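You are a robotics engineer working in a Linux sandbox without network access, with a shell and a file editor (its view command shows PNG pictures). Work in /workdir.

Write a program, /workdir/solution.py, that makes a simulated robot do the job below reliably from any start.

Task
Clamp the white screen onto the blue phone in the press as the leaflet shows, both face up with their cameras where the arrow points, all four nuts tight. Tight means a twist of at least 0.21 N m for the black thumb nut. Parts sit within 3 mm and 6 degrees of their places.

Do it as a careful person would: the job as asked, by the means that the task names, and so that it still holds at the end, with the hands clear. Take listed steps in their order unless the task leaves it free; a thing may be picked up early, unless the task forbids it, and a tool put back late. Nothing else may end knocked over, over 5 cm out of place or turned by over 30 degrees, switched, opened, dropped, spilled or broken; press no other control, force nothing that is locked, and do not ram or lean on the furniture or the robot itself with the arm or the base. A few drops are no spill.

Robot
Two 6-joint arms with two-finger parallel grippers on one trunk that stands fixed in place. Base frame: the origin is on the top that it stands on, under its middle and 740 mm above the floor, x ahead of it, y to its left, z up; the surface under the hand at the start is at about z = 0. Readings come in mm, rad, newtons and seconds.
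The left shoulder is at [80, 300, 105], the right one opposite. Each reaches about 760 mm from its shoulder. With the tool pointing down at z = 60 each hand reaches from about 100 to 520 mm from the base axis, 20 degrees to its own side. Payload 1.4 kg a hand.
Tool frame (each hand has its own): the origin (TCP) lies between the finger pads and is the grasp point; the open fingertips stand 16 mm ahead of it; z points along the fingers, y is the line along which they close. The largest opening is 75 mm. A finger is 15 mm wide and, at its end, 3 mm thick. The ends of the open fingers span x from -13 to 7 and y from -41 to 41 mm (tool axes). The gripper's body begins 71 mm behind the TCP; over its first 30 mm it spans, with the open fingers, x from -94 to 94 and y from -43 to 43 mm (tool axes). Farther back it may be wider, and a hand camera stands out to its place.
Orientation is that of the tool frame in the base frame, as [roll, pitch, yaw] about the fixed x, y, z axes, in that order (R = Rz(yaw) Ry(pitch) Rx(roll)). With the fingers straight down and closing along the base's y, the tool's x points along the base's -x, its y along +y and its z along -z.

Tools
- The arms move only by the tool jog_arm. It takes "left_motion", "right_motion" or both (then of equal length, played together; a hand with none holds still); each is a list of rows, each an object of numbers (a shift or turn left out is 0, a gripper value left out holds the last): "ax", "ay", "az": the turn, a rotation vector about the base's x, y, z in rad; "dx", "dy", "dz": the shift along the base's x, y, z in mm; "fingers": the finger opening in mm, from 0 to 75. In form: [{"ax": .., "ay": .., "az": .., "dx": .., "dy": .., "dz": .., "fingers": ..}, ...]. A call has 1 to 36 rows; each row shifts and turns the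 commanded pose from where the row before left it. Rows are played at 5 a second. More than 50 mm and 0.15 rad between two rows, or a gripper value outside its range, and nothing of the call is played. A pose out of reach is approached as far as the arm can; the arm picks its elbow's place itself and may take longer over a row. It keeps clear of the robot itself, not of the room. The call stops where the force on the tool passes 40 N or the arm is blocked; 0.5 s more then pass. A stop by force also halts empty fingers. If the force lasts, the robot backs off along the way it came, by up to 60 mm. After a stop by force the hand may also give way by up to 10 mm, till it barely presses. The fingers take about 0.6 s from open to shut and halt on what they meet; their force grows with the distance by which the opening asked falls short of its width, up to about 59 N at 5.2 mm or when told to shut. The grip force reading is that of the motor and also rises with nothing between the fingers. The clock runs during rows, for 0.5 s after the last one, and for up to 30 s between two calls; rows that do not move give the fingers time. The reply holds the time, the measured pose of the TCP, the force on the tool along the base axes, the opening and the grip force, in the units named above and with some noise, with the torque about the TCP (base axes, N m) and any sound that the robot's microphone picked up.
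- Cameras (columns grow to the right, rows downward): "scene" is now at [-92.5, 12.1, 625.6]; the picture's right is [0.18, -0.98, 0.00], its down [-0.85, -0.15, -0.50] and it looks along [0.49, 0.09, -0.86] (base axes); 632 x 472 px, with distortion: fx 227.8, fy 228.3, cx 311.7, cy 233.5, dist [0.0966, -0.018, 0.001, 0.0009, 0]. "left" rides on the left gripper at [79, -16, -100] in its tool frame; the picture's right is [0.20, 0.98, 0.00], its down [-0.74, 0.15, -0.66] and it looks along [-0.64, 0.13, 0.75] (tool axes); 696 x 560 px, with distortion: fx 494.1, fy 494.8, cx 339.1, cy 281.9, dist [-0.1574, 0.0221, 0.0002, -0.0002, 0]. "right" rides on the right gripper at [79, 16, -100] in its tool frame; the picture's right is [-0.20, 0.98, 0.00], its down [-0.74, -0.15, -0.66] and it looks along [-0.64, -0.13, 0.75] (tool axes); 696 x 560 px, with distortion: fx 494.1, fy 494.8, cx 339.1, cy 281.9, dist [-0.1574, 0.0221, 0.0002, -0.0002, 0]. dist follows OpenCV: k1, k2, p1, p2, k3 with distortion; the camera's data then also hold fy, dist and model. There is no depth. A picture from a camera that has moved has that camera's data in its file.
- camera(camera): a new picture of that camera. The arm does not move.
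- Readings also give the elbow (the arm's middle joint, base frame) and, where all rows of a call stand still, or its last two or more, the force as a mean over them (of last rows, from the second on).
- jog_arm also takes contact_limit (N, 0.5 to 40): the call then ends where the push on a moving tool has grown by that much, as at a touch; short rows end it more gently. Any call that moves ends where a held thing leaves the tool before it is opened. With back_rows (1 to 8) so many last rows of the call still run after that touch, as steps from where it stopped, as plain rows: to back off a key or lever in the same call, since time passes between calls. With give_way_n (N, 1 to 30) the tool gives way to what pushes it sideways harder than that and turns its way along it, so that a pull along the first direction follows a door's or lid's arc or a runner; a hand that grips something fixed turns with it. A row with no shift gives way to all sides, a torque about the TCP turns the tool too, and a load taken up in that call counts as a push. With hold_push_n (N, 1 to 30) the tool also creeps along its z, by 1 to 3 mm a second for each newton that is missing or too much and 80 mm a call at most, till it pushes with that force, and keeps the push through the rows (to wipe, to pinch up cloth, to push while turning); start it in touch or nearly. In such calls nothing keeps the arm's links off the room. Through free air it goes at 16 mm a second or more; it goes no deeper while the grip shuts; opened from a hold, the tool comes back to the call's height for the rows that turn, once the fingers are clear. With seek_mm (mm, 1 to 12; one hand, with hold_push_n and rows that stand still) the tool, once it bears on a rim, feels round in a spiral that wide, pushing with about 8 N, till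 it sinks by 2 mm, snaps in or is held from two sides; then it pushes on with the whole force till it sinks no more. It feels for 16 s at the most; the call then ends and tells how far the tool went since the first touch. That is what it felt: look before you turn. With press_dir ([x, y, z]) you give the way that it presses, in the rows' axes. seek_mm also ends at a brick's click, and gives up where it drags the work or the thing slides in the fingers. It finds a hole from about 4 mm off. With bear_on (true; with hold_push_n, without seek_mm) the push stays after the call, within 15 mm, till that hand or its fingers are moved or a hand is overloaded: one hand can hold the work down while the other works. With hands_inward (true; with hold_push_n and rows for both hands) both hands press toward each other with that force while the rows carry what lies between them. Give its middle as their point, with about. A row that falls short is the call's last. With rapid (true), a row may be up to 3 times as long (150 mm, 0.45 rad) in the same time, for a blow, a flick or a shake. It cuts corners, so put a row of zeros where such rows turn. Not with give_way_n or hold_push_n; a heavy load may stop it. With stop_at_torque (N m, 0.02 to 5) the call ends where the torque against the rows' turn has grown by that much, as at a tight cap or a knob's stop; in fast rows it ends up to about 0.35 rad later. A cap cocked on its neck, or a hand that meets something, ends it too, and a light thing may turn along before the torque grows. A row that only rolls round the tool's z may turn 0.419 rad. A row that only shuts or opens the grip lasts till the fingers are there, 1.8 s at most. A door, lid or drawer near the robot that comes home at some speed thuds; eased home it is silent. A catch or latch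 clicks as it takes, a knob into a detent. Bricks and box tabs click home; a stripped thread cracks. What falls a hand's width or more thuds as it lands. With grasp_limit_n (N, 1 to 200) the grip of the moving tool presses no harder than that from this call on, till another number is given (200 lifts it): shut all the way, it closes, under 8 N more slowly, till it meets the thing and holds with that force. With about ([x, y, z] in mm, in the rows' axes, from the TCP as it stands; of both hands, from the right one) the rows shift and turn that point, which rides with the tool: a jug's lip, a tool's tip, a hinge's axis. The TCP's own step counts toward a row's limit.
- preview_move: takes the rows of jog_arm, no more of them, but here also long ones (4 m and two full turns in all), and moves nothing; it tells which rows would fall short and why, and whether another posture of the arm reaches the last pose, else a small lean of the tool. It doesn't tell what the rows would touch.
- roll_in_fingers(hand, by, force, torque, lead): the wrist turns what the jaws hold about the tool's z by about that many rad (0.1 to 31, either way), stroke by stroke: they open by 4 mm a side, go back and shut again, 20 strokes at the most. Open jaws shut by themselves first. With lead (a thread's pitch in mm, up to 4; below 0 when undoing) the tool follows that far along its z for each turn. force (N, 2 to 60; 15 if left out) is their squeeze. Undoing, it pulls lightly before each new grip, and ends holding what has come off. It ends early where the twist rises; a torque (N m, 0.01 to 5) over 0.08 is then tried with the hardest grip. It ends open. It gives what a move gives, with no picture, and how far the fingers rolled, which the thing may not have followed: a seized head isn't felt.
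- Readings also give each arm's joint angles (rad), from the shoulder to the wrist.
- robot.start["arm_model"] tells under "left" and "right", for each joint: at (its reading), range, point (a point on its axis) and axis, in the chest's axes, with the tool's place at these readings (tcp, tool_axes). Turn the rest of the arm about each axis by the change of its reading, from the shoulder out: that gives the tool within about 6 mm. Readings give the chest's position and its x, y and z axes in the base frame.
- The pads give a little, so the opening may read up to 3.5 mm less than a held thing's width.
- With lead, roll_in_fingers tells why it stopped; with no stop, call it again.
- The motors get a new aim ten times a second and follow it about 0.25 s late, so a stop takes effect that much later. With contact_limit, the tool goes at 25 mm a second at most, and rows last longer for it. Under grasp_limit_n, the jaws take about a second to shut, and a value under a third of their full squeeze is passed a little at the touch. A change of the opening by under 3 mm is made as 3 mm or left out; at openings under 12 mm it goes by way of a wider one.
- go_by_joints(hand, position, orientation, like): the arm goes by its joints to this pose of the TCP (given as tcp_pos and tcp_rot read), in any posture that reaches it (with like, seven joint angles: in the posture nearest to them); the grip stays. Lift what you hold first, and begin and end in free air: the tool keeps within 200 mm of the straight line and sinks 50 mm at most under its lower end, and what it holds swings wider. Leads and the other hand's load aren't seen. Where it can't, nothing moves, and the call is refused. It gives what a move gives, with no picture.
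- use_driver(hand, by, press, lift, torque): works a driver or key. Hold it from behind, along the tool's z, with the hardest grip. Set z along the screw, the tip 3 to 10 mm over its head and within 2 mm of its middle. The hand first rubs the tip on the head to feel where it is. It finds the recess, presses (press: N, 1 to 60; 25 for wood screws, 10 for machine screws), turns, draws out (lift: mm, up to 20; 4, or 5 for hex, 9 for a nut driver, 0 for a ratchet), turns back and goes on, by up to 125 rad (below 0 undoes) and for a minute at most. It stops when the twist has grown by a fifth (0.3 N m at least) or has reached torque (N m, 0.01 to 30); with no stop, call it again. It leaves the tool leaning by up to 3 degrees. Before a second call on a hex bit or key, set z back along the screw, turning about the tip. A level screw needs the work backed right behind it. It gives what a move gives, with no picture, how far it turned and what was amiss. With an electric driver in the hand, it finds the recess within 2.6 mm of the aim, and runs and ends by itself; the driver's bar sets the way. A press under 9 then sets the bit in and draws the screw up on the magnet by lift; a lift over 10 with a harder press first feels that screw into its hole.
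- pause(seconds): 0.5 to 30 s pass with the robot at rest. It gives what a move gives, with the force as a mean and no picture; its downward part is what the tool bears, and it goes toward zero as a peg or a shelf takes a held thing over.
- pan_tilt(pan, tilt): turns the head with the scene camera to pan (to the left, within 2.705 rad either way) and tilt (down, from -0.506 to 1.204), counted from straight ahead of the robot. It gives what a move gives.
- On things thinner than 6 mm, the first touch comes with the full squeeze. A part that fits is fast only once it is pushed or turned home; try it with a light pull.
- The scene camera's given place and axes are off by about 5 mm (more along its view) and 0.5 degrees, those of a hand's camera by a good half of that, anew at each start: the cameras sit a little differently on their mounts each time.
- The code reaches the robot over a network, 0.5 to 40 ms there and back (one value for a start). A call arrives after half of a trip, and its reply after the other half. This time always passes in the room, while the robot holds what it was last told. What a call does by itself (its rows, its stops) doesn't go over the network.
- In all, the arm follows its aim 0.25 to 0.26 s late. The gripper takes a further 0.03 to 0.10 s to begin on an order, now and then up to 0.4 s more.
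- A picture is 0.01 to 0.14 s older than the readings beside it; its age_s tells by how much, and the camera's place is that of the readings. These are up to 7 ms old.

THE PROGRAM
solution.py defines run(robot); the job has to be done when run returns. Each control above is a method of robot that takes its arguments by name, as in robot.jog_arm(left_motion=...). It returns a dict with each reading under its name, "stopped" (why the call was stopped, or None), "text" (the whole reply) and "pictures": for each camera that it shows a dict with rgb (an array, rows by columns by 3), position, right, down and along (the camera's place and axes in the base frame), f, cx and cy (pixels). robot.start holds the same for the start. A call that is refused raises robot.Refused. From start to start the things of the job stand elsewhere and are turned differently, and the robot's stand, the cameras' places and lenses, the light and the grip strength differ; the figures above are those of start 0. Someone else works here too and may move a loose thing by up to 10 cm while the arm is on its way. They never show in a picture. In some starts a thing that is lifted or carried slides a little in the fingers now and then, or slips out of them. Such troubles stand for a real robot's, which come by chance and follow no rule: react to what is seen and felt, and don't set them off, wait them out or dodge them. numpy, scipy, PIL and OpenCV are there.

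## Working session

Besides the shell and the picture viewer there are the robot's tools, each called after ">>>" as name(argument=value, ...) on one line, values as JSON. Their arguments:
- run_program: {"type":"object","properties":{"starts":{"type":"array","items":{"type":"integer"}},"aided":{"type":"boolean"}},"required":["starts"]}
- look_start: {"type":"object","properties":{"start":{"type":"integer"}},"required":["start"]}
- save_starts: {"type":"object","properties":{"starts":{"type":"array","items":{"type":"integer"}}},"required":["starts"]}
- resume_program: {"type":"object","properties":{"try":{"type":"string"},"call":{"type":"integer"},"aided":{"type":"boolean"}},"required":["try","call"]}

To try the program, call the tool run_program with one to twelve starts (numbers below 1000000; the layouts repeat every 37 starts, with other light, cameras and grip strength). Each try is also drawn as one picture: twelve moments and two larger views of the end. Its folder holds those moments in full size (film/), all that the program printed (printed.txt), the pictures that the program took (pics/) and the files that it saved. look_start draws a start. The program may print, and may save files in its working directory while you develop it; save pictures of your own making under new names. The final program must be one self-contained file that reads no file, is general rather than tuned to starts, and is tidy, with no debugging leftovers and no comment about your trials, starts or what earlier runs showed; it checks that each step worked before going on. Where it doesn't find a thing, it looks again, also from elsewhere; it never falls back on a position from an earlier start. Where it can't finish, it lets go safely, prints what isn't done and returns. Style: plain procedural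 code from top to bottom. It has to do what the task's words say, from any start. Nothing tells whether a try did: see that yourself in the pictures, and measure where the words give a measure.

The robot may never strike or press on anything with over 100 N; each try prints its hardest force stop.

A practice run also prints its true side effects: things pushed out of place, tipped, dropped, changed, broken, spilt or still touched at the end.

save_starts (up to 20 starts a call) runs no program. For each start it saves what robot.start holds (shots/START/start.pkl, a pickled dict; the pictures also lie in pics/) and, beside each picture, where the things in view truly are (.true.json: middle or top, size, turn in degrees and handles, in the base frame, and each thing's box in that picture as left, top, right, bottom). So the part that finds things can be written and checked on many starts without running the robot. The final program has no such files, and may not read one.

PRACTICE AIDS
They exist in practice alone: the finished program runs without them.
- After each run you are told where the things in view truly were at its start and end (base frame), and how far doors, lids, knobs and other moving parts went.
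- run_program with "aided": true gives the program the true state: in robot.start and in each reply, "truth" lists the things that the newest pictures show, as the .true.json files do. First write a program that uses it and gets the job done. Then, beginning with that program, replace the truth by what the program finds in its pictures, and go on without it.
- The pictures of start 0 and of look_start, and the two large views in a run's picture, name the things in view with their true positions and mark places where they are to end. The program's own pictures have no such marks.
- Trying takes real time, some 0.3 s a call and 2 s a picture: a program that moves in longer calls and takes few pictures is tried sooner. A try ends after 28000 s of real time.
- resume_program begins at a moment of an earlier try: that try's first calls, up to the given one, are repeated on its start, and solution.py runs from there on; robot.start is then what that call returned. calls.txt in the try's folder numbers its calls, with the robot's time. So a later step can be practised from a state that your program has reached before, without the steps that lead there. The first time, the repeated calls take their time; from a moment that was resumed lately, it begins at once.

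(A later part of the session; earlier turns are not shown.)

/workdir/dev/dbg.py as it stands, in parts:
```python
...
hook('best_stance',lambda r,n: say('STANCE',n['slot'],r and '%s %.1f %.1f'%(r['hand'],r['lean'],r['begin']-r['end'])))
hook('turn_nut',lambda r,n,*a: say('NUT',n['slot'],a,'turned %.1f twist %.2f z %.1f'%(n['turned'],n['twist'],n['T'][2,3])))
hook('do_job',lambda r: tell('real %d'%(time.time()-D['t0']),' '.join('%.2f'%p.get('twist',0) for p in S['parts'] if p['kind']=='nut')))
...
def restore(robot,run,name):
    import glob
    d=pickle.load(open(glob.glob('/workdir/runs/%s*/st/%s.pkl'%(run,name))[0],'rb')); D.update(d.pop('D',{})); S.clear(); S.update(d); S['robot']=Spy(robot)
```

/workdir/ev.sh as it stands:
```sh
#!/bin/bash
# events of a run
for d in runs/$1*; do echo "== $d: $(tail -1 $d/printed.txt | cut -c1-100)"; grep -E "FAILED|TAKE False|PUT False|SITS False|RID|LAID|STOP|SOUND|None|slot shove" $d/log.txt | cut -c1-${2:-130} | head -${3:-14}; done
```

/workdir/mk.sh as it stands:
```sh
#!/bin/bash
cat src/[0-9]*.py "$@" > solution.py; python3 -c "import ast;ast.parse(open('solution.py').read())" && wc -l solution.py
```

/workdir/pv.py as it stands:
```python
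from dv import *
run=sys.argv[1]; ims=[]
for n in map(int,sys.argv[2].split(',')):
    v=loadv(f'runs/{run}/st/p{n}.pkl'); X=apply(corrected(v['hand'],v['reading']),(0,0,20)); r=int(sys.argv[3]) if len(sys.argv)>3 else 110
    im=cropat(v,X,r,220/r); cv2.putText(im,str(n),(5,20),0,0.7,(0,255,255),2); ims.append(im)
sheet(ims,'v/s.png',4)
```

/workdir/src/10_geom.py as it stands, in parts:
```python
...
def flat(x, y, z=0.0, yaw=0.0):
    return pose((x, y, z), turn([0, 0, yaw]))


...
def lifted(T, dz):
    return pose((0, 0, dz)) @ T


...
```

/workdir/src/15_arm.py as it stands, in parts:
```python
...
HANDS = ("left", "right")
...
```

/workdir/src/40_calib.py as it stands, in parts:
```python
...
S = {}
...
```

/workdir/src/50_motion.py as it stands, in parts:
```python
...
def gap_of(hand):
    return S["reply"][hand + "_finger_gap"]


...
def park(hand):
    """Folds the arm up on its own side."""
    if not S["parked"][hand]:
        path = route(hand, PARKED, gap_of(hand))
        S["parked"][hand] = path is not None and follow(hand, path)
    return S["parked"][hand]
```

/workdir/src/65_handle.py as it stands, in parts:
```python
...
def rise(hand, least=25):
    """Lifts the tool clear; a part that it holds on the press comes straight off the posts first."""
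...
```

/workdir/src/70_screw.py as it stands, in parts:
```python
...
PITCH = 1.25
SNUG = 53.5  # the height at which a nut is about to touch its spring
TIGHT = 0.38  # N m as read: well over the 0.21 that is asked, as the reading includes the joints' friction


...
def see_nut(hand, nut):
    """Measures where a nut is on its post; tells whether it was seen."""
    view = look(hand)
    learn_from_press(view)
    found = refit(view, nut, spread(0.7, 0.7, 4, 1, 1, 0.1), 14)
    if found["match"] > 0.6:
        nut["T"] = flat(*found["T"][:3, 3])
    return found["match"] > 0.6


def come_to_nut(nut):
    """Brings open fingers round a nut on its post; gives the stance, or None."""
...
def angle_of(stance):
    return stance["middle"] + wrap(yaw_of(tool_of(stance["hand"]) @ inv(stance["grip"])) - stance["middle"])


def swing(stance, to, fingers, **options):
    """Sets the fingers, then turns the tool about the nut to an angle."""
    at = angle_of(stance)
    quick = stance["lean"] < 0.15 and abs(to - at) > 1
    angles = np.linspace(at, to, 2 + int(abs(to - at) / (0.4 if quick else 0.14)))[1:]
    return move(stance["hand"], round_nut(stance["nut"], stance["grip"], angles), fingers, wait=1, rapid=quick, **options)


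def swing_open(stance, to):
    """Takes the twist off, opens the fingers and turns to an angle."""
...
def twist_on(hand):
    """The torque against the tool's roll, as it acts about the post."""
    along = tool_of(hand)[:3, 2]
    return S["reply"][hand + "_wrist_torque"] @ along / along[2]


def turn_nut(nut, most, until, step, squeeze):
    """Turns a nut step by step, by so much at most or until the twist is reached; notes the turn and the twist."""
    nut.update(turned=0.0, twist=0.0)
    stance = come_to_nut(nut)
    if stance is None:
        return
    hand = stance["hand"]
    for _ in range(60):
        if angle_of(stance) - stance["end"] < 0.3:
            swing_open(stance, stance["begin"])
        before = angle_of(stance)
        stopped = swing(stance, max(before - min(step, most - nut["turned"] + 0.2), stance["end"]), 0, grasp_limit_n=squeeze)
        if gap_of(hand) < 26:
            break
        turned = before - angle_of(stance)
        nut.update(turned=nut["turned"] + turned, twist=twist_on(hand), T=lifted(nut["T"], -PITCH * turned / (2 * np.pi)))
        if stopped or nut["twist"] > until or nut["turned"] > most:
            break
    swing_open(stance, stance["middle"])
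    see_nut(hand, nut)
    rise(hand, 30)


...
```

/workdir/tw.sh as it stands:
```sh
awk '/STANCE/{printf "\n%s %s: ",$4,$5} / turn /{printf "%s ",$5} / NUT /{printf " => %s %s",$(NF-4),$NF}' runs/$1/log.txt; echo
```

```bash
cd /workdir; ./tw.sh 023_start9; ./ev.sh 023
```

```text
0 right: 0.05 0.04 0.02 0.08 0.06 0.06 0.01 0.04  => 27.8 53.8
0 right: 0.06 0.09 0.05 0.08 0.06 0.06 0.03 0.11 -0.01 0.04 0.03 0.08 0.01 0.04 -0.02 0.04 0.05 0.05 0.05 0.05 0.06 0.10 0.07 0.10 0.07 0.06 0.07 0.09 0.24 0.30 0.25 0.26 1.10  => 19.2 50.6
3 left: 0.03 0.04 0.02 0.04 0.05 0.05 0.02 0.04 0.06  => 27.8 59.9
3 left: 0.06 0.04 0.01 0.03 0.07 0.04 0.05 0.02 0.04 -0.00 0.03 0.01 0.07 0.05 0.07 0.05 0.03 0.02 0.04 0.10 0.06 0.05 0.02 0.00 0.06 0.02 0.01 0.01 0.01 0.00 0.07 0.10 0.03 0.00 0.03 0.04 0.01 0.06 0.04 0.02 0.06 0.07 0.08  => 25.2 60.2
1 right: 0.08 0.05 0.05 0.06 0.05 0.08 0.02 0.11  => 27.8 53.3
1 right: 0.06 0.05 0.06 0.06 0.04 0.03 0.07 0.07 0.02 0.05 0.01 0.00 0.09 0.05 0.08 0.08 0.08 0.06 0.02 0.09 0.08 0.07 0.07 0.09 0.04 0.06 -0.00 0.07 0.03 0.10 0.09 0.10 0.14 0.13 0.17 0.17 0.18 0.09 1.00  => 22.8 49.3
2 left: 0.04 0.07 0.06 0.05 0.01 0.01  => 20.2 63.6
2 left: 0.01 -0.00 0.02 0.04 0.02 0.01 0.03 0.05 0.03 0.01 0.04 0.00 0.03 0.07 -0.01 0.05 0.03 -0.01 0.07 0.02 0.05 -0.01 0.03 0.02 0.02 0.05 0.05 0.02 0.06 0.02 0.04 0.08 0.03 0.04 0.03 0.02 0.04 0.02 0.04 0.03 0.05 0.02 0.06  => 25.2 58.5
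== runs/023_start9: 
```

```bash
cd /workdir; cat > dev/e9.py <<'E'
def run(robot):
    restore(robot,'020_start9','nut')
    nuts={p['slot']:p for p in S['parts'] if p['kind']=='nut'}
    for k in (0,2,1,3): turn_nut(nuts[k],29.8,0.3,4,20)
    for r in range(2):
        for k in (0,2,1,3): turn_nut(nuts[k],1.8,0.5,0.5,50)
    for r in range(6):
        for k in (0,2,1,3): turn_nut(nuts[k],0.7,0.55,0.3,200)
    for h in HANDS: park(h)
E
./mk.sh dev/dbg.py dev/e9.py
```

```text
2109 solution.py
```

>>> resume_program(try="020_start9", call=574)

```text
start 9: the program ran to its end; ended at 1541 s after 479 calls; force stops 0; side effects: none; picture: runs/024_start9/film.png
truly, at the start (base frame, mm): corner stop middle [229.0, 378.0, 7.0], turned -46.0 degrees; corner stop middle [163.0, 24.0, 7.0], turned 176.0 degrees; corner stop middle [243.0, 108.0, 7.0], turned 14.0 degrees; corner stop middle [195.0, 198.0, 7.0], turned 32.0 degrees; blue phone body middle [459.0, 149.0, 14.0], turned -104.0 degrees; white screen middle [419.0, -46.0, 9.0], turned -87.0 degrees; yellow foam pad middle [347.0, 171.0, 5.0], turned 96.0 degrees; red press plate middle [442.0, -383.0, 17.0], turned -14.0 degrees; rubber spring middle [191.0, -506.0, 6.0], turned 81.0 degrees; rubber spring middle [307.0, -282.0, 6.0], turned -175.0 degrees; rubber spring middle [200.0, -154.0, 6.0], turned 151.0 degrees; rubber spring middle [244.0, -310.0, 6.0], turned -71.0 degrees; black thumb nut middle [369.0, -498.0, 7.0], turned -86.0 degrees; black thumb nut middle [250.0, -44.0, 7.0], turned -47.0 degrees; leaflet middle [618.0, -32.0, 133.0], turned -90.0 degrees
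truly, at the end (base frame, mm): corner stop middle [294.0, -13.0, 22.0], turned 89.0 degrees; corner stop middle [294.0, -141.0, 22.0], turned -177.0 degrees; red press plate middle [324.0, -78.0, 51.0], turned 90.0 degrees; rubber spring middle [360.0, -175.0, 46.0], turned -84.0 degrees; rubber spring middle [360.0, 20.0, 46.0], turned -113.0 degrees; black thumb nut middle [360.0, -176.0, 59.0], turned -20.0 degrees; black thumb nut middle [360.0, 21.0, 59.0], turned 155.0 degrees; black thumb nut middle [290.0, 21.0, 59.0], turned 138.0 degrees; black thumb nut middle [290.0, -175.0, 59.0], turned -179.0 degrees; leaflet middle [618.0, -32.0, 133.0], turned -90.0 degrees
```

```bash
cd /workdir; ./tw.sh 024_start9; ./ev.sh 024
```

```text
0 right: 0.04 0.06 0.06 0.04 0.02 0.10 0.02 0.10 0.04  => 30.0 53.7
2 left: 0.10 0.03 0.08 0.05 0.04 0.03 0.02 0.05 0.04  => 30.0 52.3
1 right: 0.07 0.06 0.04 0.11 0.04 0.07 0.00 0.04 0.07  => 30.0 53.0
3 left: 0.05 0.07 0.09 0.04 0.09 0.00 0.04 0.05 0.05  => 30.0 53.6
0 right: 0.02 0.09 0.06 0.03  => 1.9 53.2
2 left: 0.04 0.03 0.01 0.06  => 1.9 52.4
1 right: 0.02 0.09 0.07 0.01  => 1.9 52.7
3 left: 0.12 0.04 -0.03 0.05  => 1.8 54.2
0 right: 0.08 -0.01 0.03 0.07  => 1.9 53.1
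2 left: 0.10 0.04 0.09 0.09  => 1.9 52.1
1 right: 0.05 0.05 0.08 0.05  => 1.9 52.1
3 left: 0.06 0.09 0.06 0.12  => 1.8 53.3
0 right: 0.08 0.07 0.02  => 0.9 52.9
2 left: 0.03 0.03 0.09  => 0.9 52.0
1 right: 0.03 0.07 0.08  => 0.9 51.5
3 left: 0.07 0.12 0.05  => 0.9 53.0
0 right: 0.10 0.05 0.06  => 0.9 52.7
2 left: 0.06 0.07 -0.01  => 0.9 51.8
1 right: 0.06 0.05 0.02  => 0.9 52.0
3 left: 0.01 0.02 0.11  => 0.9 53.0
0 right: 0.08 0.04 0.02  => 0.9 52.8
2 left: 0.04 0.01 0.07  => 0.8 51.6
1 right: 0.08 0.07 0.09  => 0.9 51.5
3 left: 0.10 0.08 0.10  => 0.9 52.9
0 right: 0.04 0.06 0.00  => 0.9 52.6
2 left: 0.05 0.05 0.05  => 0.9 52.0
1 right: 0.04 0.09 0.06  => 0.9 51.4
3 left: 0.03 0.08 0.01  => 0.9 52.7
0 right: 0.05 0.04 0.24  => 0.9 52.1
2 left: 0.18 0.18 0.32  => 0.8 51.4
1 right: 0.05 0.06 0.05  => 0.9 51.6
3 left: 0.02 0.10 0.34  => 0.8 52.8
0 right: 0.58  => 0.2 52.2
2 left: 0.48 0.67  => 0.5 52.0
1 right: 0.56  => 0.2 51.7
3 left: 0.51 0.62  => 0.5 52.5
== runs/024_start9: 
```

```bash
cd /workdir; python3 - <<'E'
p='src/70_screw.py'; s=open(p).read()
s=s.replace('''SNUG = 53.5  # the height at which a nut is about to touch its spring
TIGHT = 0.38  # N m as read: well over the 0.21 that is asked, as the reading includes the joints' friction
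''','''SNUG = 52.0  # the height at which a nut is just clear of its spring
TOUCH, TIGHT = 0.17, 0.45  # N m as read: well over the 0.21 that is asked, as the reading includes the joints' friction
''')
s=s.replace('''    """Measures where a nut is on its post; tells whether it was seen."""''','''    """Measures where a nut is on its post."""''')
s=s.replace('''        nut["T"] = flat(*found["T"][:3, 3])
    return found["match"] > 0.6
''','''        nut["T"] = flat(*found["T"][:3, 3])
''')
a=s.index('def turn_nut')
s=s[:a]+'''def turn_nut(nut, most, until):
    """Turns a nut by so much at most, or until the twist is reached; notes the turn and the twist.

    Long ways are made in long strokes with a light grip; under load the steps are short.
    """
    stance, running = come_to_nut(nut), most > 5
    step = 4 if running else 0.12 if nut.get("twist", 0) > TOUCH else 0.35
    nut.update(turned=0.0, twist=0.0)
    if stance is None:
        return
    hand = stance["hand"]
    for _ in range(60):
        if angle_of(stance) - stance["end"] < (0.6 if running else 0.15):
            swing_open(stance, stance["begin"])
        before = angle_of(stance)
        to = max(before - min(step, most - nut["turned"] + 0.05), stance["end"])
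        stopped = swing(stance, to, 0, grasp_limit_n=20 if running else 200)
        if gap_of(hand) < 26:
            break
        turned = before - angle_of(stance)
        nut.update(turned=nut["turned"] + turned, twist=twist_on(hand), T=lifted(nut["T"], -PITCH * turned / (2 * np.pi)))
        if stopped or nut["twist"] > until or nut["turned"] > most - 0.1:
            break
        step = step if running else 0.12 if nut["twist"] > TOUCH else 0.35
    swing_open(stance, stance["middle"])
    if running:
        see_nut(hand, nut)
    rise(hand, 30)


def tighten_nuts():
    """Runs the nuts down, then goes round them crosswise until none gives any more; tells whether all are tight."""
    nuts = sorted((part for part in S["parts"] if part["kind"] == "nut"), key=lambda nut: (0, 2, 1, 3).index(nut["slot"]))
    for nut in nuts:
        for _ in range(4):
            if nut["T"][2, 3] > SNUG + 2.5:
                turn_nut(nut, (nut["T"][2, 3] - SNUG) / PITCH * 2 * np.pi, TOUCH)
    until = TOUCH
    for _ in range(14):
        for nut in nuts:
            turn_nut(nut, 2, until)
        if all(nut["twist"] > TIGHT and nut["turned"] < 0.25 for nut in nuts):
            break
        if sum(nut["twist"] > TOUCH for nut in nuts) > 2:
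            until = TIGHT
    return all(nut["twist"] > 0.35 and nut["T"][2, 3] < SNUG + 2.5 for nut in nuts)
'''
open(p,'w').write(s)
E
cat >> dev/dbg.py <<'E'
E
sed -i "s/say('NUT',n\['slot'\],a,/say('NUT',n['slot'],np.round(a,2),/" dev/dbg.py; ./mk.sh dev/dbg.py
```

```text
2107 solution.py
```

>>> run_program(starts=[11,4,14,19,20,33])

```text
start 11: the program ran to its end; ended at 1059 s after 722 calls; force stops 0; side effects: none; picture: runs/025_start11/film.png
truly, at the start (base frame, mm): corner stop middle [231.0, 79.0, 7.0], turned -98.0 degrees; corner stop middle [212.0, 494.0, 7.0], turned 32.0 degrees; blue phone body middle [427.0, 342.0, 15.0], turned -94.0 degrees; white screen middle [427.0, 72.0, 1.0], turned -86.0 degrees; yellow foam pad middle [437.0, 418.0, 5.0], turned 178.0 degrees; red press plate middle [437.0, -177.0, 17.0], turned -87.0 degrees; rubber spring middle [245.0, -144.0, 6.0], turned -137.0 degrees; rubber spring middle [326.0, -112.0, 6.0], turned 31.0 degrees; rubber spring middle [192.0, -7.0, 6.0], turned -179.0 degrees; rubber spring middle [165.0, -84.0, 6.0], turned 107.0 degrees; black thumb nut middle [334.0, -231.0, 7.0], turned -118.0 degrees; black thumb nut middle [249.0, 28.0, 7.0], turned -4.0 degrees; black thumb nut middle [90.0, -119.0, 7.0], turned -85.0 degrees; black thumb nut middle [262.0, -255.0, 7.0], turned -161.0 degrees; leaflet middle [616.0, 89.0, 133.0], turned -90.0 degrees
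truly, at the end (base frame, mm): corner stop middle [294.0, 58.0, 22.0], turned 180.0 degrees; corner stop middle [294.0, 187.0, 22.0], turned 91.0 degrees; red press plate middle [325.0, 122.0, 52.0], turned -90.0 degrees; rubber spring middle [360.0, 221.0, 46.0], turned 152.0 degrees; black thumb nut middle [360.0, 24.0, 59.0], turned 110.0 degrees; black thumb nut middle [360.0, 220.0, 59.0], turned -123.0 degrees; black thumb nut middle [290.0, 220.0, 59.0], turned -73.0 degrees; black thumb nut middle [290.0, 24.0, 59.0], turned -95.0 degrees; leaflet middle [616.0, 89.0, 133.0], turned -90.0 degrees
real 682 0.52 0.45 0.57 0.63
Done: the screen is clamped on the phone and all four nuts are tight.

start 4: the program ran to its end; ended at 365 s after 280 calls; force stops 0; side effects: none; picture: runs/025_start4/film.png
truly, at the start (base frame, mm): corner stop middle [201.0, -25.0, 7.0], turned -136.0 degrees; corner stop middle [85.0, 50.0, 7.0], turned 115.0 degrees; corner stop middle [296.0, -232.0, 7.0], turned -65.0 degrees; corner stop middle [150.0, 207.0, 7.0], turned -67.0 degrees; blue phone body middle [273.0, 129.0, 15.0], turned -7.0 degrees; white screen middle [407.0, 34.0, 12.0], turned -47.0 degrees; yellow foam pad middle [13.0, 162.0, 5.0], turned 126.0 degrees; red press plate middle [587.0, -275.0, 17.0], turned 20.0 degrees; rubber spring middle [366.0, -360.0, 6.0], turned -36.0 degrees; rubber spring middle [527.0, -70.0, 6.0], turned 8.0 degrees; rubber spring middle [415.0, -503.0, 6.0], turned 21.0 degrees; rubber spring middle [469.0, -491.0, 6.0], turned 80.0 degrees; black thumb nut middle [115.0, -74.0, 7.0], turned -20.0 degrees; black thumb nut middle [490.0, -167.0, 7.0], turned 18.0 degrees; black thumb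 nut middle [346.0, -289.0, 7.0], turned 113.0 degrees; black thumb nut middle [295.0, -372.0, 7.0], turned 45.0 degrees
truly, at the end (base frame, mm): corner stop middle [332.0, -41.0, 22.0], turned 47.0 degrees; corner stop middle [379.0, -175.0, 22.0], turned -136.0 degrees; corner stop middle [423.0, -131.0, 22.0], turned -45.0 degrees; corner stop middle [288.0, -84.0, 22.0], turned 134.0 degrees; blue phone body middle [356.0, -107.0, 19.0], turned -45.0 degrees; white screen middle [355.0, -109.0, 24.0], turned -45.0 degrees; yellow foam pad middle [13.0, 162.0, 5.0], turned 126.0 degrees; red press plate middle [587.0, -275.0, 17.0], turned 20.0 degrees; rubber spring middle [366.0, -360.0, 6.0], turned -36.0 degrees; rubber spring middle [527.0, -70.0, 6.0], turned 8.0 degrees; rubber spring middle [415.0, -503.0, 6.0], turned 21.0 degrees; rubber spring middle [469.0, -491.0, 6.0], turned 80.0 degrees; black thumb nut middle [115.0, -74.0, 7.0], turned -20.0 degrees; black thumb nut middle [490.0, -167.0, 7.0], turned 18.0 degrees; black thumb nut middle [346.0, -289.0, 7.0], turned 113.0 degrees; black thumb nut middle [295.0, -372.0, 7.0], turned 45.0 degrees
real 241 0.00 0.00 0.00 0.00
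Not done: putting in place: pad, plate, spring, nut; tightening the nuts

start 14: the program ran to its end; ended at 1192 s after 792 calls; force stops 0; side effects: none; picture: runs/025_start14/film.png
truly, at the start (base frame, mm): corner stop middle [12.0, 190.0, 7.0], turned -126.0 degrees; corner stop middle [128.0, 70.0, 7.0], turned -26.0 degrees; corner stop middle [295.0, -209.0, 7.0], turned 107.0 degrees; corner stop middle [190.0, -42.0, 7.0], turned 162.0 degrees; blue phone body middle [279.0, 104.0, 15.0], turned -49.0 degrees; white screen middle [401.0, 23.0, 12.0], turned -45.0 degrees; yellow foam pad middle [175.0, 196.0, 5.0], turned 57.0 degrees; red press plate middle [720.0, -244.0, 17.0], turned 37.0 degrees; rubber spring middle [561.0, -313.0, 6.0], turned -59.0 degrees; rubber spring middle [478.0, -261.0, 6.0], turned 55.0 degrees; rubber spring middle [599.0, -206.0, 6.0], turned 138.0 degrees; rubber spring middle [250.0, -284.0, 6.0], turned -37.0 degrees; black thumb nut middle [527.0, -71.0, 7.0], turned -150.0 degrees; black thumb nut middle [308.0, -334.0, 7.0], turned 53.0 degrees; black thumb nut middle [357.0, -451.0, 7.0], turned 107.0 degrees; black thumb nut middle [519.0, -414.0, 7.0], turned 66.0 degrees
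truly, at the end (base frame, mm): corner stop middle [379.0, -175.0, 22.0], turned -132.0 degrees; corner stop middle [422.0, -131.0, 22.0], turned -47.0 degrees; corner stop middle [332.0, -41.0, 22.0], turned 45.0 degrees; blue phone body middle [355.0, -108.0, 19.0], turned -45.0 degrees; white screen middle [355.0, -107.0, 24.0], turned -45.0 degrees; yellow foam pad middle [355.0, -107.0, 30.0], turned 136.0 degrees; red press plate middle [355.0, -107.0, 52.0], turned 135.0 degrees; rubber spring middle [449.0, -153.0, 46.0], turned -40.0 degrees; rubber spring middle [399.0, -202.0, 46.0], turned 97.0 degrees; rubber spring middle [310.0, -13.0, 46.0], turned 142.0 degrees; black thumb nut middle [449.0, -152.0, 59.0], turned 103.0 degrees; black thumb nut middle [261.0, -63.0, 59.0], turned 113.0 degrees; black thumb nut middle [400.0, -202.0, 59.0], turned 148.0 degrees; black thumb nut middle [311.0, -14.0, 59.0], turned 60.0 degrees; leaflet middle [563.0, 100.0, 133.0], turned -45.0 degrees
real 757 0.57 0.63 0.58 0.45
Done: the screen is clamped on the phone and all four nuts are tight.

start 19: the program ran to its end; ended at 1014 s after 684 calls; force stops 0; side effects: none; picture: runs/025_start19/film.png
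truly, at the start (base frame, mm): corner stop middle [213.0, 47.0, 7.0], turned 167.0 degrees; corner stop middle [28.0, 92.0, 7.0], turned 20.0 degrees; corner stop middle [469.0, -76.0, 7.0], turned -66.0 degrees; corner stop middle [132.0, -130.0, 7.0], turned -83.0 degrees; blue phone body middle [265.0, 98.0, 13.0], turned -37.0 degrees; white screen middle [394.0, 1.0, 12.0], turned -51.0 degrees; yellow foam pad middle [167.0, 169.0, 5.0], turned 42.0 degrees; red press plate middle [632.0, -234.0, 17.0], turned -45.0 degrees; rubber spring middle [497.0, -125.0, 6.0], turned -144.0 degrees; rubber spring middle [493.0, -381.0, 6.0], turned 48.0 degrees; rubber spring middle [201.0, -60.0, 6.0], turned -133.0 degrees; black thumb nut middle [586.0, -389.0, 7.0], turned 65.0 degrees; black thumb nut middle [708.0, -402.0, 7.0], turned 32.0 degrees; black thumb nut middle [345.0, -204.0, 7.0], turned -35.0 degrees; black thumb nut middle [395.0, -356.0, 7.0], turned 98.0 degrees; leaflet middle [567.0, 76.0, 133.0], turned -44.0 degrees
truly, at the end (base frame, mm): corner stop middle [332.0, -41.0, 22.0], turned 47.0 degrees; corner stop middle [379.0, -175.0, 22.0], turned -135.0 degrees; blue phone body middle [355.0, -108.0, 19.0], turned -45.0 degrees; white screen middle [356.0, -107.0, 24.0], turned -45.0 degrees; yellow foam pad middle [356.0, -107.0, 30.0], turned -45.0 degrees; red press plate middle [355.0, -108.0, 52.0], turned -45.0 degrees; rubber spring middle [450.0, -152.0, 46.0], turned -174.0 degrees; black thumb nut middle [449.0, -152.0, 59.0], turned 28.0 degrees; black thumb nut middle [400.0, -202.0, 59.0], turned -18.0 degrees; black thumb nut middle [311.0, -14.0, 59.0], turned -124.0 degrees; black thumb nut middle [261.0, -63.0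, 59.0], turned -22.0 degrees; leaflet middle [567.0, 76.0, 133.0], turned -44.0 degrees
real 650 0.48 0.51 0.48 0.48
Done: the screen is clamped on the phone and all four nuts are tight.

start 20: the program ran to its end; ended at 1163 s after 801 calls; force stops 0; side effects: none; picture: runs/025_start20/film.png
truly, at the start (base frame, mm): corner stop middle [184.0, -62.0, 7.0], turned -62.0 degrees; corner stop middle [155.0, 38.0, 7.0], turned 53.0 degrees; corner stop middle [252.0, -115.0, 7.0], turned -86.0 degrees; corner stop middle [191.0, 78.0, 7.0], turned -81.0 degrees; blue phone body middle [273.0, 136.0, 15.0], turned -46.0 degrees; white screen middle [381.0, 2.0, 10.0], turned -47.0 degrees; yellow foam pad middle [114.0, 159.0, 5.0], turned -128.0 degrees; red press plate middle [600.0, -309.0, 17.0], turned 146.0 degrees; rubber spring middle [210.0, -181.0, 6.0], turned 133.0 degrees; rubber spring middle [675.0, -133.0, 6.0], turned -80.0 degrees; rubber spring middle [391.0, -349.0, 6.0], turned -144.0 degrees; rubber spring middle [320.0, -198.0, 6.0], turned 61.0 degrees; black thumb nut middle [521.0, -476.0, 7.0], turned -7.0 degrees; black thumb nut middle [249.0, -213.0, 7.0], turned -66.0 degrees; black thumb nut middle [506.0, -107.0, 7.0], turned 31.0 degrees; black thumb nut middle [374.0, -245.0, 7.0], turned -176.0 degrees
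truly, at the end (base frame, mm): yellow foam pad middle [356.0, -109.0, 30.0], turned -45.0 degrees; red press plate middle [356.0, -108.0, 51.0], turned 135.0 degrees; rubber spring middle [400.0, -202.0, 46.0], turned -158.0 degrees; black thumb nut middle [311.0, -14.0, 59.0], turned 7.0 degrees; black thumb nut middle [261.0, -63.0, 59.0], turned 175.0 degrees; black thumb nut middle [400.0, -202.0, 59.0], turned -23.0 degrees; black thumb nut middle [449.0, -152.0, 59.0], turned 73.0 degrees; leaflet middle [537.0, 110.0, 133.0], turned -49.0 degrees
real 732 0.79 0.58 0.56 0.52
Done: the screen is clamped on the phone and all four nuts are tight.

start 33: the program ran to its end; ended at 1101 s after 716 calls; force stops 0; side effects: none; picture: runs/025_start33/film.png
truly, at the start (base frame, mm): corner stop middle [239.0, 233.0, 7.0], turned 104.0 degrees; corner stop middle [497.0, 524.0, 7.0], turned -56.0 degrees; corner stop middle [223.0, 331.0, 7.0], turned -30.0 degrees; corner stop middle [283.0, 320.0, 7.0], turned -27.0 degrees; blue phone body middle [393.0, 386.0, 10.0], turned -122.0 degrees; white screen middle [432.0, 194.0, 12.0], turned -90.0 degrees; yellow foam pad middle [172.0, 456.0, 5.0], turned 146.0 degrees; red press plate middle [425.0, -147.0, 17.0], turned -90.0 degrees; rubber spring middle [637.0, -112.0, 6.0], turned -133.0 degrees; rubber spring middle [208.0, 33.0, 6.0], turned -78.0 degrees; rubber spring middle [341.0, -373.0, 6.0], turned -91.0 degrees; rubber spring middle [156.0, -123.0, 6.0], turned 141.0 degrees; black thumb nut middle [437.0, 92.0, 7.0], turned 97.0 degrees; black thumb nut middle [408.0, 0.0, 7.0], turned 1.0 degrees; black thumb nut middle [228.0, -178.0, 7.0], turned 0.0 degrees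; black thumb nut middle [324.0, -248.0, 7.0], turned -171.0 degrees
truly, at the end (base frame, mm): corner stop middle [295.0, 58.0, 22.0], turned -180.0 degrees; corner stop middle [294.0, 186.0, 22.0], turned 90.0 degrees; red press plate middle [325.0, 122.0, 52.0], turned -90.0 degrees; rubber spring middle [359.0, 221.0, 46.0], turned -172.0 degrees; black thumb nut middle [290.0, 220.0, 59.0], turned 62.0 degrees; black thumb nut middle [360.0, 220.0, 59.0], turned -72.0 degrees; black thumb nut middle [290.0, 24.0, 59.0], turned 54.0 degrees; black thumb nut middle [360.0, 24.0, 59.0], turned 25.0 degrees; leaflet middle [608.0, 138.0, 133.0], turned -94.0 degrees
real 706 0.52 0.47 0.47 0.47
Done: the screen is clamped on the phone and all four nuts are tight.
```

```bash
cd /workdir; ./ev.sh 025 120 12 | grep -v "force on the tool changed"; awk '/KIND screen/{c=1} c' runs/025_start4/log.txt | cut -c1-130 | head -30; ./tw.sh 025_start20 | tail -18
```

```text
== runs/025_start11: Done: the screen is clamped on the phone and all four nuts are tight.
== runs/025_start14: Done: the screen is clamped on the phone and all four nuts are tight.
[118 p44] PLAN stop left slot None cost 4.8 seat [-6.5, -2.0, 1.57, 0.13, 0.1] gap 45 at (11.9 183.4 -1.1 y-125.4 t0.1)
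[122 p45]   STOP jog_arm None ["left hand out of reach, approached as far as the arm can: row 2 (row 2: the arm would me
[124 p46]   STOP jog_arm None ["left hand out of reach, approached as far as the arm can: row 1 (row 1: the arm would me
[125 p46]   STOP jog_arm None ["left hand out of reach, approached as far as the arm can: row 1 (row 1: the arm would me
[126 p46]   STOP jog_arm None ["left hand out of reach, approached as far as the arm can: row 1 (row 1: the arm would me
[127 p46] APPROACH FAILED
[127 p46] TAKE False gap 44.8 grip 0.1
[127 p46] PLAN stop left slot None cost 5.6 seat [-6.5, -2.0, -1.57, 0.0, -0.2] gap 45 at (16.3 182.8 -1.5 y-126.5 t0.1)
[130 p47]   STOP jog_arm None ["left hand out of reach, approached as far as the arm can: row 2 (row 2: the arm would me
[132 p48]   STOP jog_arm None ["left hand out of reach, approached as far as the arm can: row 1 (row 1: the arm would me
[133 p48]   STOP jog_arm None ["left hand out of reach, approached as far as the arm can: row 1 (row 1: the arm would me
[134 p48]   STOP jog_arm None ["left hand out of reach, approached as far as the arm can: row 1 (row 1: the arm would me
== runs/025_start19: Done: the screen is clamped on the phone and all four nuts are tight.
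[142 p50] PLAN screen right slot shove cost 2.1 seat [0.0, 4.0, 0.0, 0.0, 0.0] gap 68 at (396.5 1.5 11.7 y-51.5 t16.4)
== runs/025_start20: Done: the screen is clamped on the phone and all four nuts are tight.
[149 p47] PLAN screen right slot shove cost 7.0 seat [0.0, 2.5, 0.0, 0.0, 0.0] gap 68 at (382.3 1.8 7.8 y-46.3 t16.2)
[187 p56]   STOP jog_arm None ["left hand out of reach, approached as far as the arm can: row 1 (row 1: the arm would me
[189 p57]   STOP jog_arm None ["left hand out of reach, approached as far as the arm can: row 1 (row 1: the arm would me
[190 p57]   STOP jog_arm None ["left hand out of reach, approached as far as the arm can: row 1 (row 1: the arm would me
[191 p57]   STOP jog_arm None ["left hand out of reach, approached as far as the arm can: row 1 (row 1: the arm would me
[192 p57] APPROACH FAILED
[192 p57] TAKE False gap 75.0 grip 0.1
[195 p58]   STOP jog_arm None ["left hand out of reach, approached as far as the arm can: row 1 (row 1: the arm would me
[197 p59]   STOP jog_arm None ["left hand out of reach, approached as far as the arm can: row 1 (row 1: the arm would me
[198 p59]   STOP jog_arm None ["left hand out of reach, approached as far as the arm can: row 1 (row 1: the arm would me
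[199 p59]   STOP jog_arm None ["left hand out of reach, approached as far as the arm can: row 1 (row 1: the arm would me
[200 p59] APPROACH FAILED
== runs/025_start33: Done: the screen is clamped on the phone and all four nuts are tight.
[314 p102] PLAN spring right slot None cost 9.2 seat [0.0, 0.0, 0.26, 0.62, 0.28] gap 35 at (639.1 -110.5 -0.4 y-0.3 t0.
[330 p105] LAID
== runs/025_start4: Not done: putting in place: pad, plate, spring, nut; tightening the nuts
[121 p40] LAID
[121 p40] RID True
[121 p40] TAKE False gap 41.5 grip 0.0
[155 p50] PUT False
[201 p58] PUT False
[226 p62] PUT False
[232 p62] LAID
[232 p62] RID True
[279 p74] TRAVEL FAILED left (0.5 181.3 101.6 y125.6 t157.7)
[279 p74] APPROACH FAILED
[279 p74] KIND screen True 223
[279 p74] PLAN pad left slot 0 cost 3.4 seat [0.0, 0.0, 3.14, 0.39, 0.0] gap 73 at (13.6 163.3 -3.0 y125.7 t0.2)
[279 p74] TRAVEL FAILED left (0.5 181.3 101.6 y125.6 t157.7)
[279 p74] APPROACH FAILED
[279 p74] TAKE False gap 66.1 grip 0.1
[279 p74] PLAN pad left slot 0 cost 5.8 seat [-14.0, 0.0, 3.14, 0.39, 0.0] gap 73 at (13.6 163.3 -3.0 y125.7 t0.2)
[279 p74] TRAVEL FAILED left (13.3 163.6 61.6 y125.6 t157.7)
[279 p74] APPROACH FAILED
[279 p74] TAKE False gap 66.1 grip 0.1
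[279 p74] PLAN pad left slot 0 cost 8.0 seat [-14.0, 0.0, 3.14, 0.52, 0.0] gap 73 at (13.6 163.3 -3.0 y125.7 t0.2)
[279 p74] TRAVEL FAILED left (4.6 175.7 101.4 y125.6 t150.3)
[279 p74] APPROACH FAILED
[279 p74] TAKE False gap 66.1 grip 0.1
[279 p74] PLAN pad left slot 0 cost 9.4 seat [0.0, 0.0, 3.14, 0.39, 0.0] gap 73 at (13.6 163.3 -3.0 y125.7 t0.2)
[279 p74] TRAVEL FAILED left (0.5 181.3 101.6 y125.6 t157.7)
[279 p74] APPROACH FAILED
[279 p74] TAKE False gap 66.1 grip 0.1
[279 p74] PLAN pad left slot 0 cost 11.4 seat [-26.0, 0.0, 3.14, 0.52, 0.0] gap 73 at (13.6 163.3 -3.0 y125.7 t0.2)
[279 p74] TRAVEL FAILED left (17.8 157.3 61.4 y125.6 t150.3)
[279 p74] APPROACH FAILED
[279 p74] TAKE False gap 66.1 grip 0.1
[279 p74] PLAN pad left slot None cost 10.5 seat [0.0, 0.0, 3.14, 0.26, 0.0] gap 73 at (13.6 163.3 -3.0 y125.7 t0.2)
[279 p74] TRAVEL FAILED left (7.7 171.5 61.6 y125.6 t165.2)
[279 p74] APPROACH FAILED
[279 p74] TAKE False gap 66.1 grip 0.1
[279 p74] PLAN pad left slot 0 cost 14.6 seat [-26.0, 0.0, 3.14, 0.39, 0.0] gap 73 at (13.6 163.3 -3.0 y125.7 t0.2)
[279 p74] TRAVEL FAILED left (20.3 153.8 61.6 y125.6 t157.7)
[279 p74] APPROACH FAILED
[279 p74] TAKE False gap 66.1 grip 0.1
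[279 p74] PLAN pad left slot 0 cost 16.2 seat [0.0, 0.0, 3.14, 0.39, 0.0] gap 73 at (13.6 163.3 -3.0 y125.7 t0.2)
1 right: 0.06 0.06 -0.00 0.05 0.00 0.05 0.13 0.01 -0.02 0.01  => 35.2 52.5
3 right: 0.07 0.09 0.02 -0.01 0.06 0.06 0.08 0.10 0.00 0.07  => 35.2 52.8
0 right: 0.08 0.07 0.09 0.07 0.08 0.12  => 2.0 53.5
2 right: 0.09 0.07 0.08 0.08 0.04 0.07  => 2.0 51.7
1 right: 0.06 0.11 0.06 0.03 0.09 0.08 0.04  => 2.0 52.5
3 right: 0.12 0.08 0.04 0.04 0.05 0.00 0.10  => 2.0 52.8
0 right: 0.08 0.10 0.05 0.09 0.15 0.79  => 2.0 53.0
2 right: 0.10 0.07 0.42  => 1.0 50.9
1 right: 0.07 0.13 0.33  => 1.0 52.0
3 right: 0.09 0.20  => 0.7 53.0
0 right: 0.81  => 0.0 53.0
2 right: 0.46  => 0.1 51.6
1 right: 0.44 0.52  => 0.1 51.9
3 right: 0.26 0.32 0.33 0.38 0.48  => 0.4 52.5
0 right: 0.79  => 0.0 52.7
2 right: 0.38 0.37 0.56  => 0.2 51.3
1 right: 0.58  => 0.0 52.1
3 right: 0.52  => 0.1 52.5
```

```bash
cd /workdir; grep -h -B0 "out of reach" runs/025_start14/log.txt runs/025_start20/log.txt | cut -d'"' -f2- | sed 's/row [0-9]*//g' | sort | uniq -c; grep -vE "settle| mv |press " runs/025_start4/log.txt | awk '/PLAN stop/{c=1} c' | head -120 | grep -E "^\[(1[01][0-9]|12[0-2]|1[45][0-9]|2[0-7][0-9]) " | cut -c1-140 | head -70
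```

```text
     53 --
      1 left hand out of reach, approached as far as the arm can:  (: the arm would meet the robot's body; short by 12.0 mm and 0.0 rad)"]
      4 left hand out of reach, approached as far as the arm can:  (: the arm would meet the robot's body; short by 13.0 mm and 0.0 rad)"]
      1 left hand out of reach, approached as far as the arm can:  (: the arm would meet the robot's body; short by 13.0 mm and 0.017 rad)"]
      1 left hand out of reach, approached as far as the arm can:  (: the arm would meet the robot's body; short by 16.0 mm and 0.017 rad)"]
      1 left hand out of reach, approached as far as the arm can:  (: the arm would meet the robot's body; short by 21.0 mm and 0.0 rad)"]
      1 left hand out of reach, approached as far as the arm can:  (: the arm would meet the robot's body; short by 22.0 mm and 0.0 rad)"]
      1 left hand out of reach, approached as far as the arm can:  (: the arm would meet the robot's body; short by 24.0 mm and 0.0 rad)"]
      1 left hand out of reach, approached as far as the arm can:  (: the arm would meet the robot's body; short by 25.0 mm and 0.017 rad)"]
      1 left hand out of reach, approached as far as the arm can:  (: the arm would meet the robot's body; short by 26.0 mm and 0.0 rad)"]
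      1 left hand out of reach, approached as far as the arm can:  (: the arm would meet the robot's body; short by 28.0 mm and 0.0 rad)"]
      1 left hand out of reach, approached as far as the arm can:  (: the arm would meet the robot's body; short by 29.0 mm and 0.017 rad)"]
      1 left hand out of reach, approached as far as the arm can:  (: the arm would meet the robot's body; short by 3.0 mm and 0.0 rad)"]
      1 left hand out of reach, approached as far as the arm can:  (: the arm would meet the robot's body; short by 30.0 mm and 0.0 rad)"]
      2 left hand out of reach, approached as far as the arm can:  (: the arm would meet the robot's body; short by 31.0 mm and 0.0 rad)"]
      1 left hand out of reach, approached as far as the arm can:  (: the arm would meet the robot's body; short by 32.0 mm and 0.017 rad)"]
      1 left hand out of reach, approached as far as the arm can:  (: the arm would meet the robot's body; short by 33.0 mm and 0.0 rad)"]
      2 left hand out of reach, approached as far as the arm can:  (: the arm would meet the robot's body; short by 34.0 mm and 0.0 rad)"]
      1 left hand out of reach, approached as far as the arm can:  (: the arm would meet the robot's body; short by 36.0 mm and 0.0 rad)"]
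      1 left hand out of reach, approached as far as the arm can:  (: the arm would meet the robot's body; short by 37.0 mm and 0.0 rad)"]
      1 left hand out of reach, approached as far as the arm can:  (: the arm would meet the robot's body; short by 37.0 mm and 0.017 rad)"]
     13 left hand out of reach, approached as far as the arm can:  (: the arm would meet the robot's body; short by 5.0 mm and 0.0 rad)"]
      1 left hand out of reach, approached as far as the arm can:  (: the arm would meet the robot's body; short by 5.0 mm and 0.035 rad)"]
     11 left hand out of reach, approached as far as the arm can:  (: the arm would meet the robot's body; short by 6.0 mm and 0.0 rad)"]
      2 left hand out of reach, approached as far as the arm can:  (: the arm would meet the robot's body; short by 7.0 mm and 0.0 rad)"]
      1 left hand out of reach, approached as far as the arm can:  (: the arm would meet the robot's body; short by 7.0 mm and 0.07 rad)"]
      1 left hand out of reach, approached as far as the arm can:  (: the arm would meet the robot's body; short by 9.0 mm and 0.0 rad)"]
[101 p36] PUT True
[104 p37]  refit stop 0.93 220 d [-0.3  1.2 -0.1  0.2 -0.4 -0.2]
[104 p37] SITS True stop
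[104 p37] PLAN stop left slot 1 cost 6.5 seat [-6.5, -2.0, 1.57, 0.62, 0.0] gap 45 at (74.6 49.6 -2.0 y115.7 t0.0)
[107 p38]  refit nut 1.00 249 d [-4.3  5.5 -3.7  0.2 -0.1  0. ]
[107 p38]  refit stop 0.93 155 d [ 6.9  2.1 -1.  -0.  -0.1  0. ]
[109 p39]  refit stop 0.95 69 d [-1.1  0.4  0.1 -0.  -0.   0.2]
[114 p40]  refit stop 0.00 0 d [ 0.  0.  0. -0.  0.  0.]
[114 p40]  refit stop 0.00 0 d [ 0.  0.  0. -0.  0.  0.]
[114 p40]  refit stop 0.00 0 d [ 0.  0.  0. -0.  0.  0.]
[119 p40]   STOP jog_arm stopped in row 5 (left hand): the force on the tool changed by as much as was asked; the commanded pose now lies on
[121 p40] LAID
[121 p40] RID True
[121 p40] TAKE False gap 41.5 grip 0.0
[121 p40] PLAN stop right slot 1 cost 2.4 seat [-6.5, -2.0, 1.57, 0.13, 0.0] gap 45 at (199.9 -19.6 -0.6 y-80.0 t0.0)
[142 p46]  refit stop 0.96 254 d [-0.4 -0.3 -0.5 -0.1  0.1 -0. ]
[142 p46] SITS True stop
[142 p46] KIND stop True 127
[142 p46] PLAN phone left slot 0 cost 2.4 seat [0.0, 0.0, 0.0, 0.39, 0.0] gap 75 at (272.0 128.6 7.7 y-6.6 t0.7)
[145 p47]  refit phone 0.99 1910 d [ 0.7 -1.7  1.2  0.4 -0.4  0.3]
[147 p48]  refit phone 1.00 2407 d [ 0.7 -0.9 -0.1  0.  -0.   0. ]
[152 p49]  refit phone 0.98 2455 d [-0.2 -0.1  0.3  0.1 -0.1 -0.3]
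[152 p49] TAKE True gap 58.3 grip 20.5
[154 p50]  refit phone 1.00 2513 d [-0.1 -0.  -4.9 -0.   0.1  0.2]
[155 p50] PUT False
[157 p51]  refit phone 1.00 2507 d [ 0.  0. -0.  0.  0.  0.]
[159 p52]  refit phone 0.99 2503 d [-0.  0.  0. -0.  0.  0.]
[201 p58] PUT False
[203 p59]  refit phone 1.00 2513 d [-0.   0.   0.1  0.1  0.   0. ]
[207 p60]  refit phone 0.99 2508 d [-0.  0. -0.  0.  0.  0.]
[216 p61]  refit phone 1.00 2632 d [ 0.5 -0.   0.3 -0.6 -5.4  0.1]
[225 p62]  refit phone 0.53 1393 d [-3.4 -0.3 -1.1 -2.1  1.3 -0.8]
[225 p62]  refit phone 1.00 2713 d [ 0.6 -0.   0.5 -0.8 -6.1  0.1]
[226 p62] PUT False
[230 p62]   STOP jog_arm stopped in row 4 (left hand): the force on the tool changed by as much as was asked; the commanded pose now lies on
[232 p62] LAID
[232 p62] RID True
[232 p62] PLAN phone left slot 0 cost 2.1 seat [0.0, 0.0, 0.0, 0.39, 0.0] gap 75 at (196.3 -143.4 -2.6 y-58.8 t0.0)
[234 p63]  refit nut 0.00 0 d [-0. -0.  0. -0. -0.  0.]
[234 p63]  refit phone 1.00 1914 d [ 1.1  0.8  0.1  0.2 -0.1 -0. ]
[236 p64]  refit phone 1.00 2398 d [ 0.7  1.9 -0.8  0.   0.1  0.2]
[241 p65]  refit phone 0.99 2463 d [ 0.3 -0.   0.4  0.2  0.  -0.1]
[241 p65] TAKE True gap 58.3 grip 25.6
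[243 p66]  refit phone 0.99 2453 d [ 0.  0. -0.  0. -0.  0.]
[246 p67]  refit phone 0.99 2458 d [-0.  0.  0. -0.  0.  0.]
[252 p67] PUT True
[255 p68]  refit phone 1.00 1422 d [-0.7  1.   0.3  0.1 -0.1  0.5]
[255 p68] SITS True phone
[255 p68] KIND phone True 205
[255 p68] PLAN screen left slot 0 cost 1.3 seat [0.0, 0.0, 0.0, 0.39, 0.0] gap 75 at (410.4 33.7 8.2 y-47.4 t0.4)
[257 p69]  refit screen 1.00 1359 d [-0.4 -1.8  2.5  0.4 -0.2  0.1]
[260 p70]  refit screen 1.00 1838 d [ 0.1 -0.2 -0.8 -0.2  0.2 -0.1]
[266 p71]  refit screen 0.99 1858 d [-0.2 -0.   0.1  0.  -0.1 -0. ]
[266 p71] TAKE True gap 58.3 grip 14.6
[268 p72]  refit screen 0.97 1821 d [ 0.1  0.  -0.1  0.1 -0.1 -0. ]
[270 p73]  refit screen 0.99 1855 d [-0.2  0.   0.1 -0.1  0.1  0. ]
[276 p73] PUT True
[279 p74]  refit screen 1.00 1146 d [-0.5  0.1 -0.2 -0.1 -0.6  0.1]
[279 p74] SITS True screen
[279 p74] KIND screen True 223
[279 p74] PLAN pad left slot 0 cost 3.4 seat [0.0, 0.0, 3.14, 0.39, 0.0] gap 73 at (13.6 163.3 -3.0 y125.7 t0.2)
[279 p74] TRAVEL FAILED left (0.5 181.3 101.6 y125.6 t157.7)
[279 p74] APPROACH FAILED
[279 p74] TAKE False gap 66.1 grip 0.1
[279 p74] PLAN pad left slot 0 cost 5.8 seat [-14.0, 0.0, 3.14, 0.39, 0.0] gap 73 at (13.6 163.3 -3.0 y125.7 t0.2)
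[279 p74] TRAVEL FAILED left (13.3 163.6 61.6 y125.6 t157.7)
[279 p74] APPROACH FAILED
[279 p74] TAKE False gap 66.1 grip 0.1
[279 p74] PLAN pad left slot 0 cost 8.0 seat [-14.0, 0.0, 3.14, 0.52, 0.0] gap 73 at (13.6 163.3 -3.0 y125.7 t0.2)
[279 p74] TRAVEL FAILED left (4.6 175.7 101.4 y125.6 t150.3)
```

```bash
cd /workdir; grep -E "^\[(15[2-9]|16[0-9]|17[0-5]|20[1-9]|21[0-6]) " runs/025_start4/log.txt | cut -c1-110; python pv.py 025_start4 49,50,53,61 260
```

```text
[152 p49]  refit phone 0.98 2455 d [-0.2 -0.1  0.3  0.1 -0.1 -0.3]
[152 p49] TAKE True gap 58.3 grip 20.5
[154 p50]  refit phone 1.00 2513 d [-0.1 -0.  -4.9 -0.   0.1  0.2]
[154 p50] press left none
[155 p50] PUT False
[157 p51]  refit phone 1.00 2507 d [ 0.  0. -0.  0.  0.  0.]
[157 p51] press left none
[158 p51]   settle True [-0.4  0.7 -0.8  0.3  0.3  0.1] F [ 4.5 -6.2 -0.3]
[159 p52]  refit phone 0.99 2503 d [-0.  0.  0. -0.  0.  0.]
[159 p52] press left none
[163 p52]   settle True [-1.2 -1.3 -0.4  0.2 -0.4 -0.1] F [ 3.4 -4.7  2. ]
[164 p52]   mv 1 miss [-0.7 -0.8  5.7 -0.6 -0.9 -0.1] F [ 1.1 -2.5 11. ]
[165 p52]   mv 1 miss [-1.7 -1.2 -2.3 -0.2 -0.3 -0.2] F [ 3.  -3.2 -1.2]
[166 p53]  refit phone 0.99 2500 d [-0.1  0.2  0.9  1.8  0.5  0.1]
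[166 p53] press left none
[170 p53]   settle True [-0.   0.1 -0.1  0.  -0.1  0. ] F [ 0.7 -2.3  1.2]
[171 p53]   mv 1 miss [-0.3 -0.3  5.7 -0.4 -0.4 -0. ] F [ 0.5 -2.9 11.4]
[172 p53]   mv 1 miss [ 0.4 -1.3 -0.5 -0.   0.  -0.1] F [-3.7  4.6 -2.3]
[173 p54]  refit phone 0.99 2505 d [-0.1  0.2  0.8  1.6 -0.1  0.1]
[173 p54] press left none
[175 p54]   settle True [ 0.7 -0.3 -0.4 -0.1  0.   0. ] F [ 0.8 -2.9  2.8]
[201 p58] PUT False
[203 p59]  refit phone 1.00 2513 d [-0.   0.   0.1  0.1  0.   0. ]
[203 p59] press left 0.96 464 (357.0 -110.4 0.0 y-45.0 t0.0)
[206 p59]   settle True [ 0.1 -0.3 -0.   0.1  0.  -0.2] F [ 4.2 -4.2 -1.2]
[207 p60]  refit phone 0.99 2508 d [-0.  0. -0.  0.  0.  0.]
[207 p60] press left 0.93 1086 (356.9 -110.5 0.0 y-45.0 t0.0)
[211 p60]   settle True [ 0.2 -0.9 -0.3 -0.3 -0.2  0. ] F [-2.6  4.3 -2.3]
[212 p60]   mv 1 miss [ 0.7 -0.7  3.4 -0.6 -0.6 -0.1] F [ 2.6 -1.8  1.7]
[213 p60]   mv 1 miss [ 0.6 -0.8  6.5 -1.  -0.7 -0.2] F [ 3.2 -2.5  7.2]
[214 p60]   mv 1 miss [ 0.7 -0.8  8.5 -1.  -0.8 -0.2] F [ 1.4 -2.3 10.3]
[215 p60]   mv 1 miss [ 0.  -2.2 -1.8 -0.1 -0.1 -0.1] F [ 0.  -0.7 -3.5]
[216 p61]  refit phone 1.00 2632 d [ 0.5 -0.   0.3 -0.6 -5.4  0.1]
[216 p61] press left 0.92 1156 (356.8 -110.4 0.0 y-45.0 t0.0)
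```

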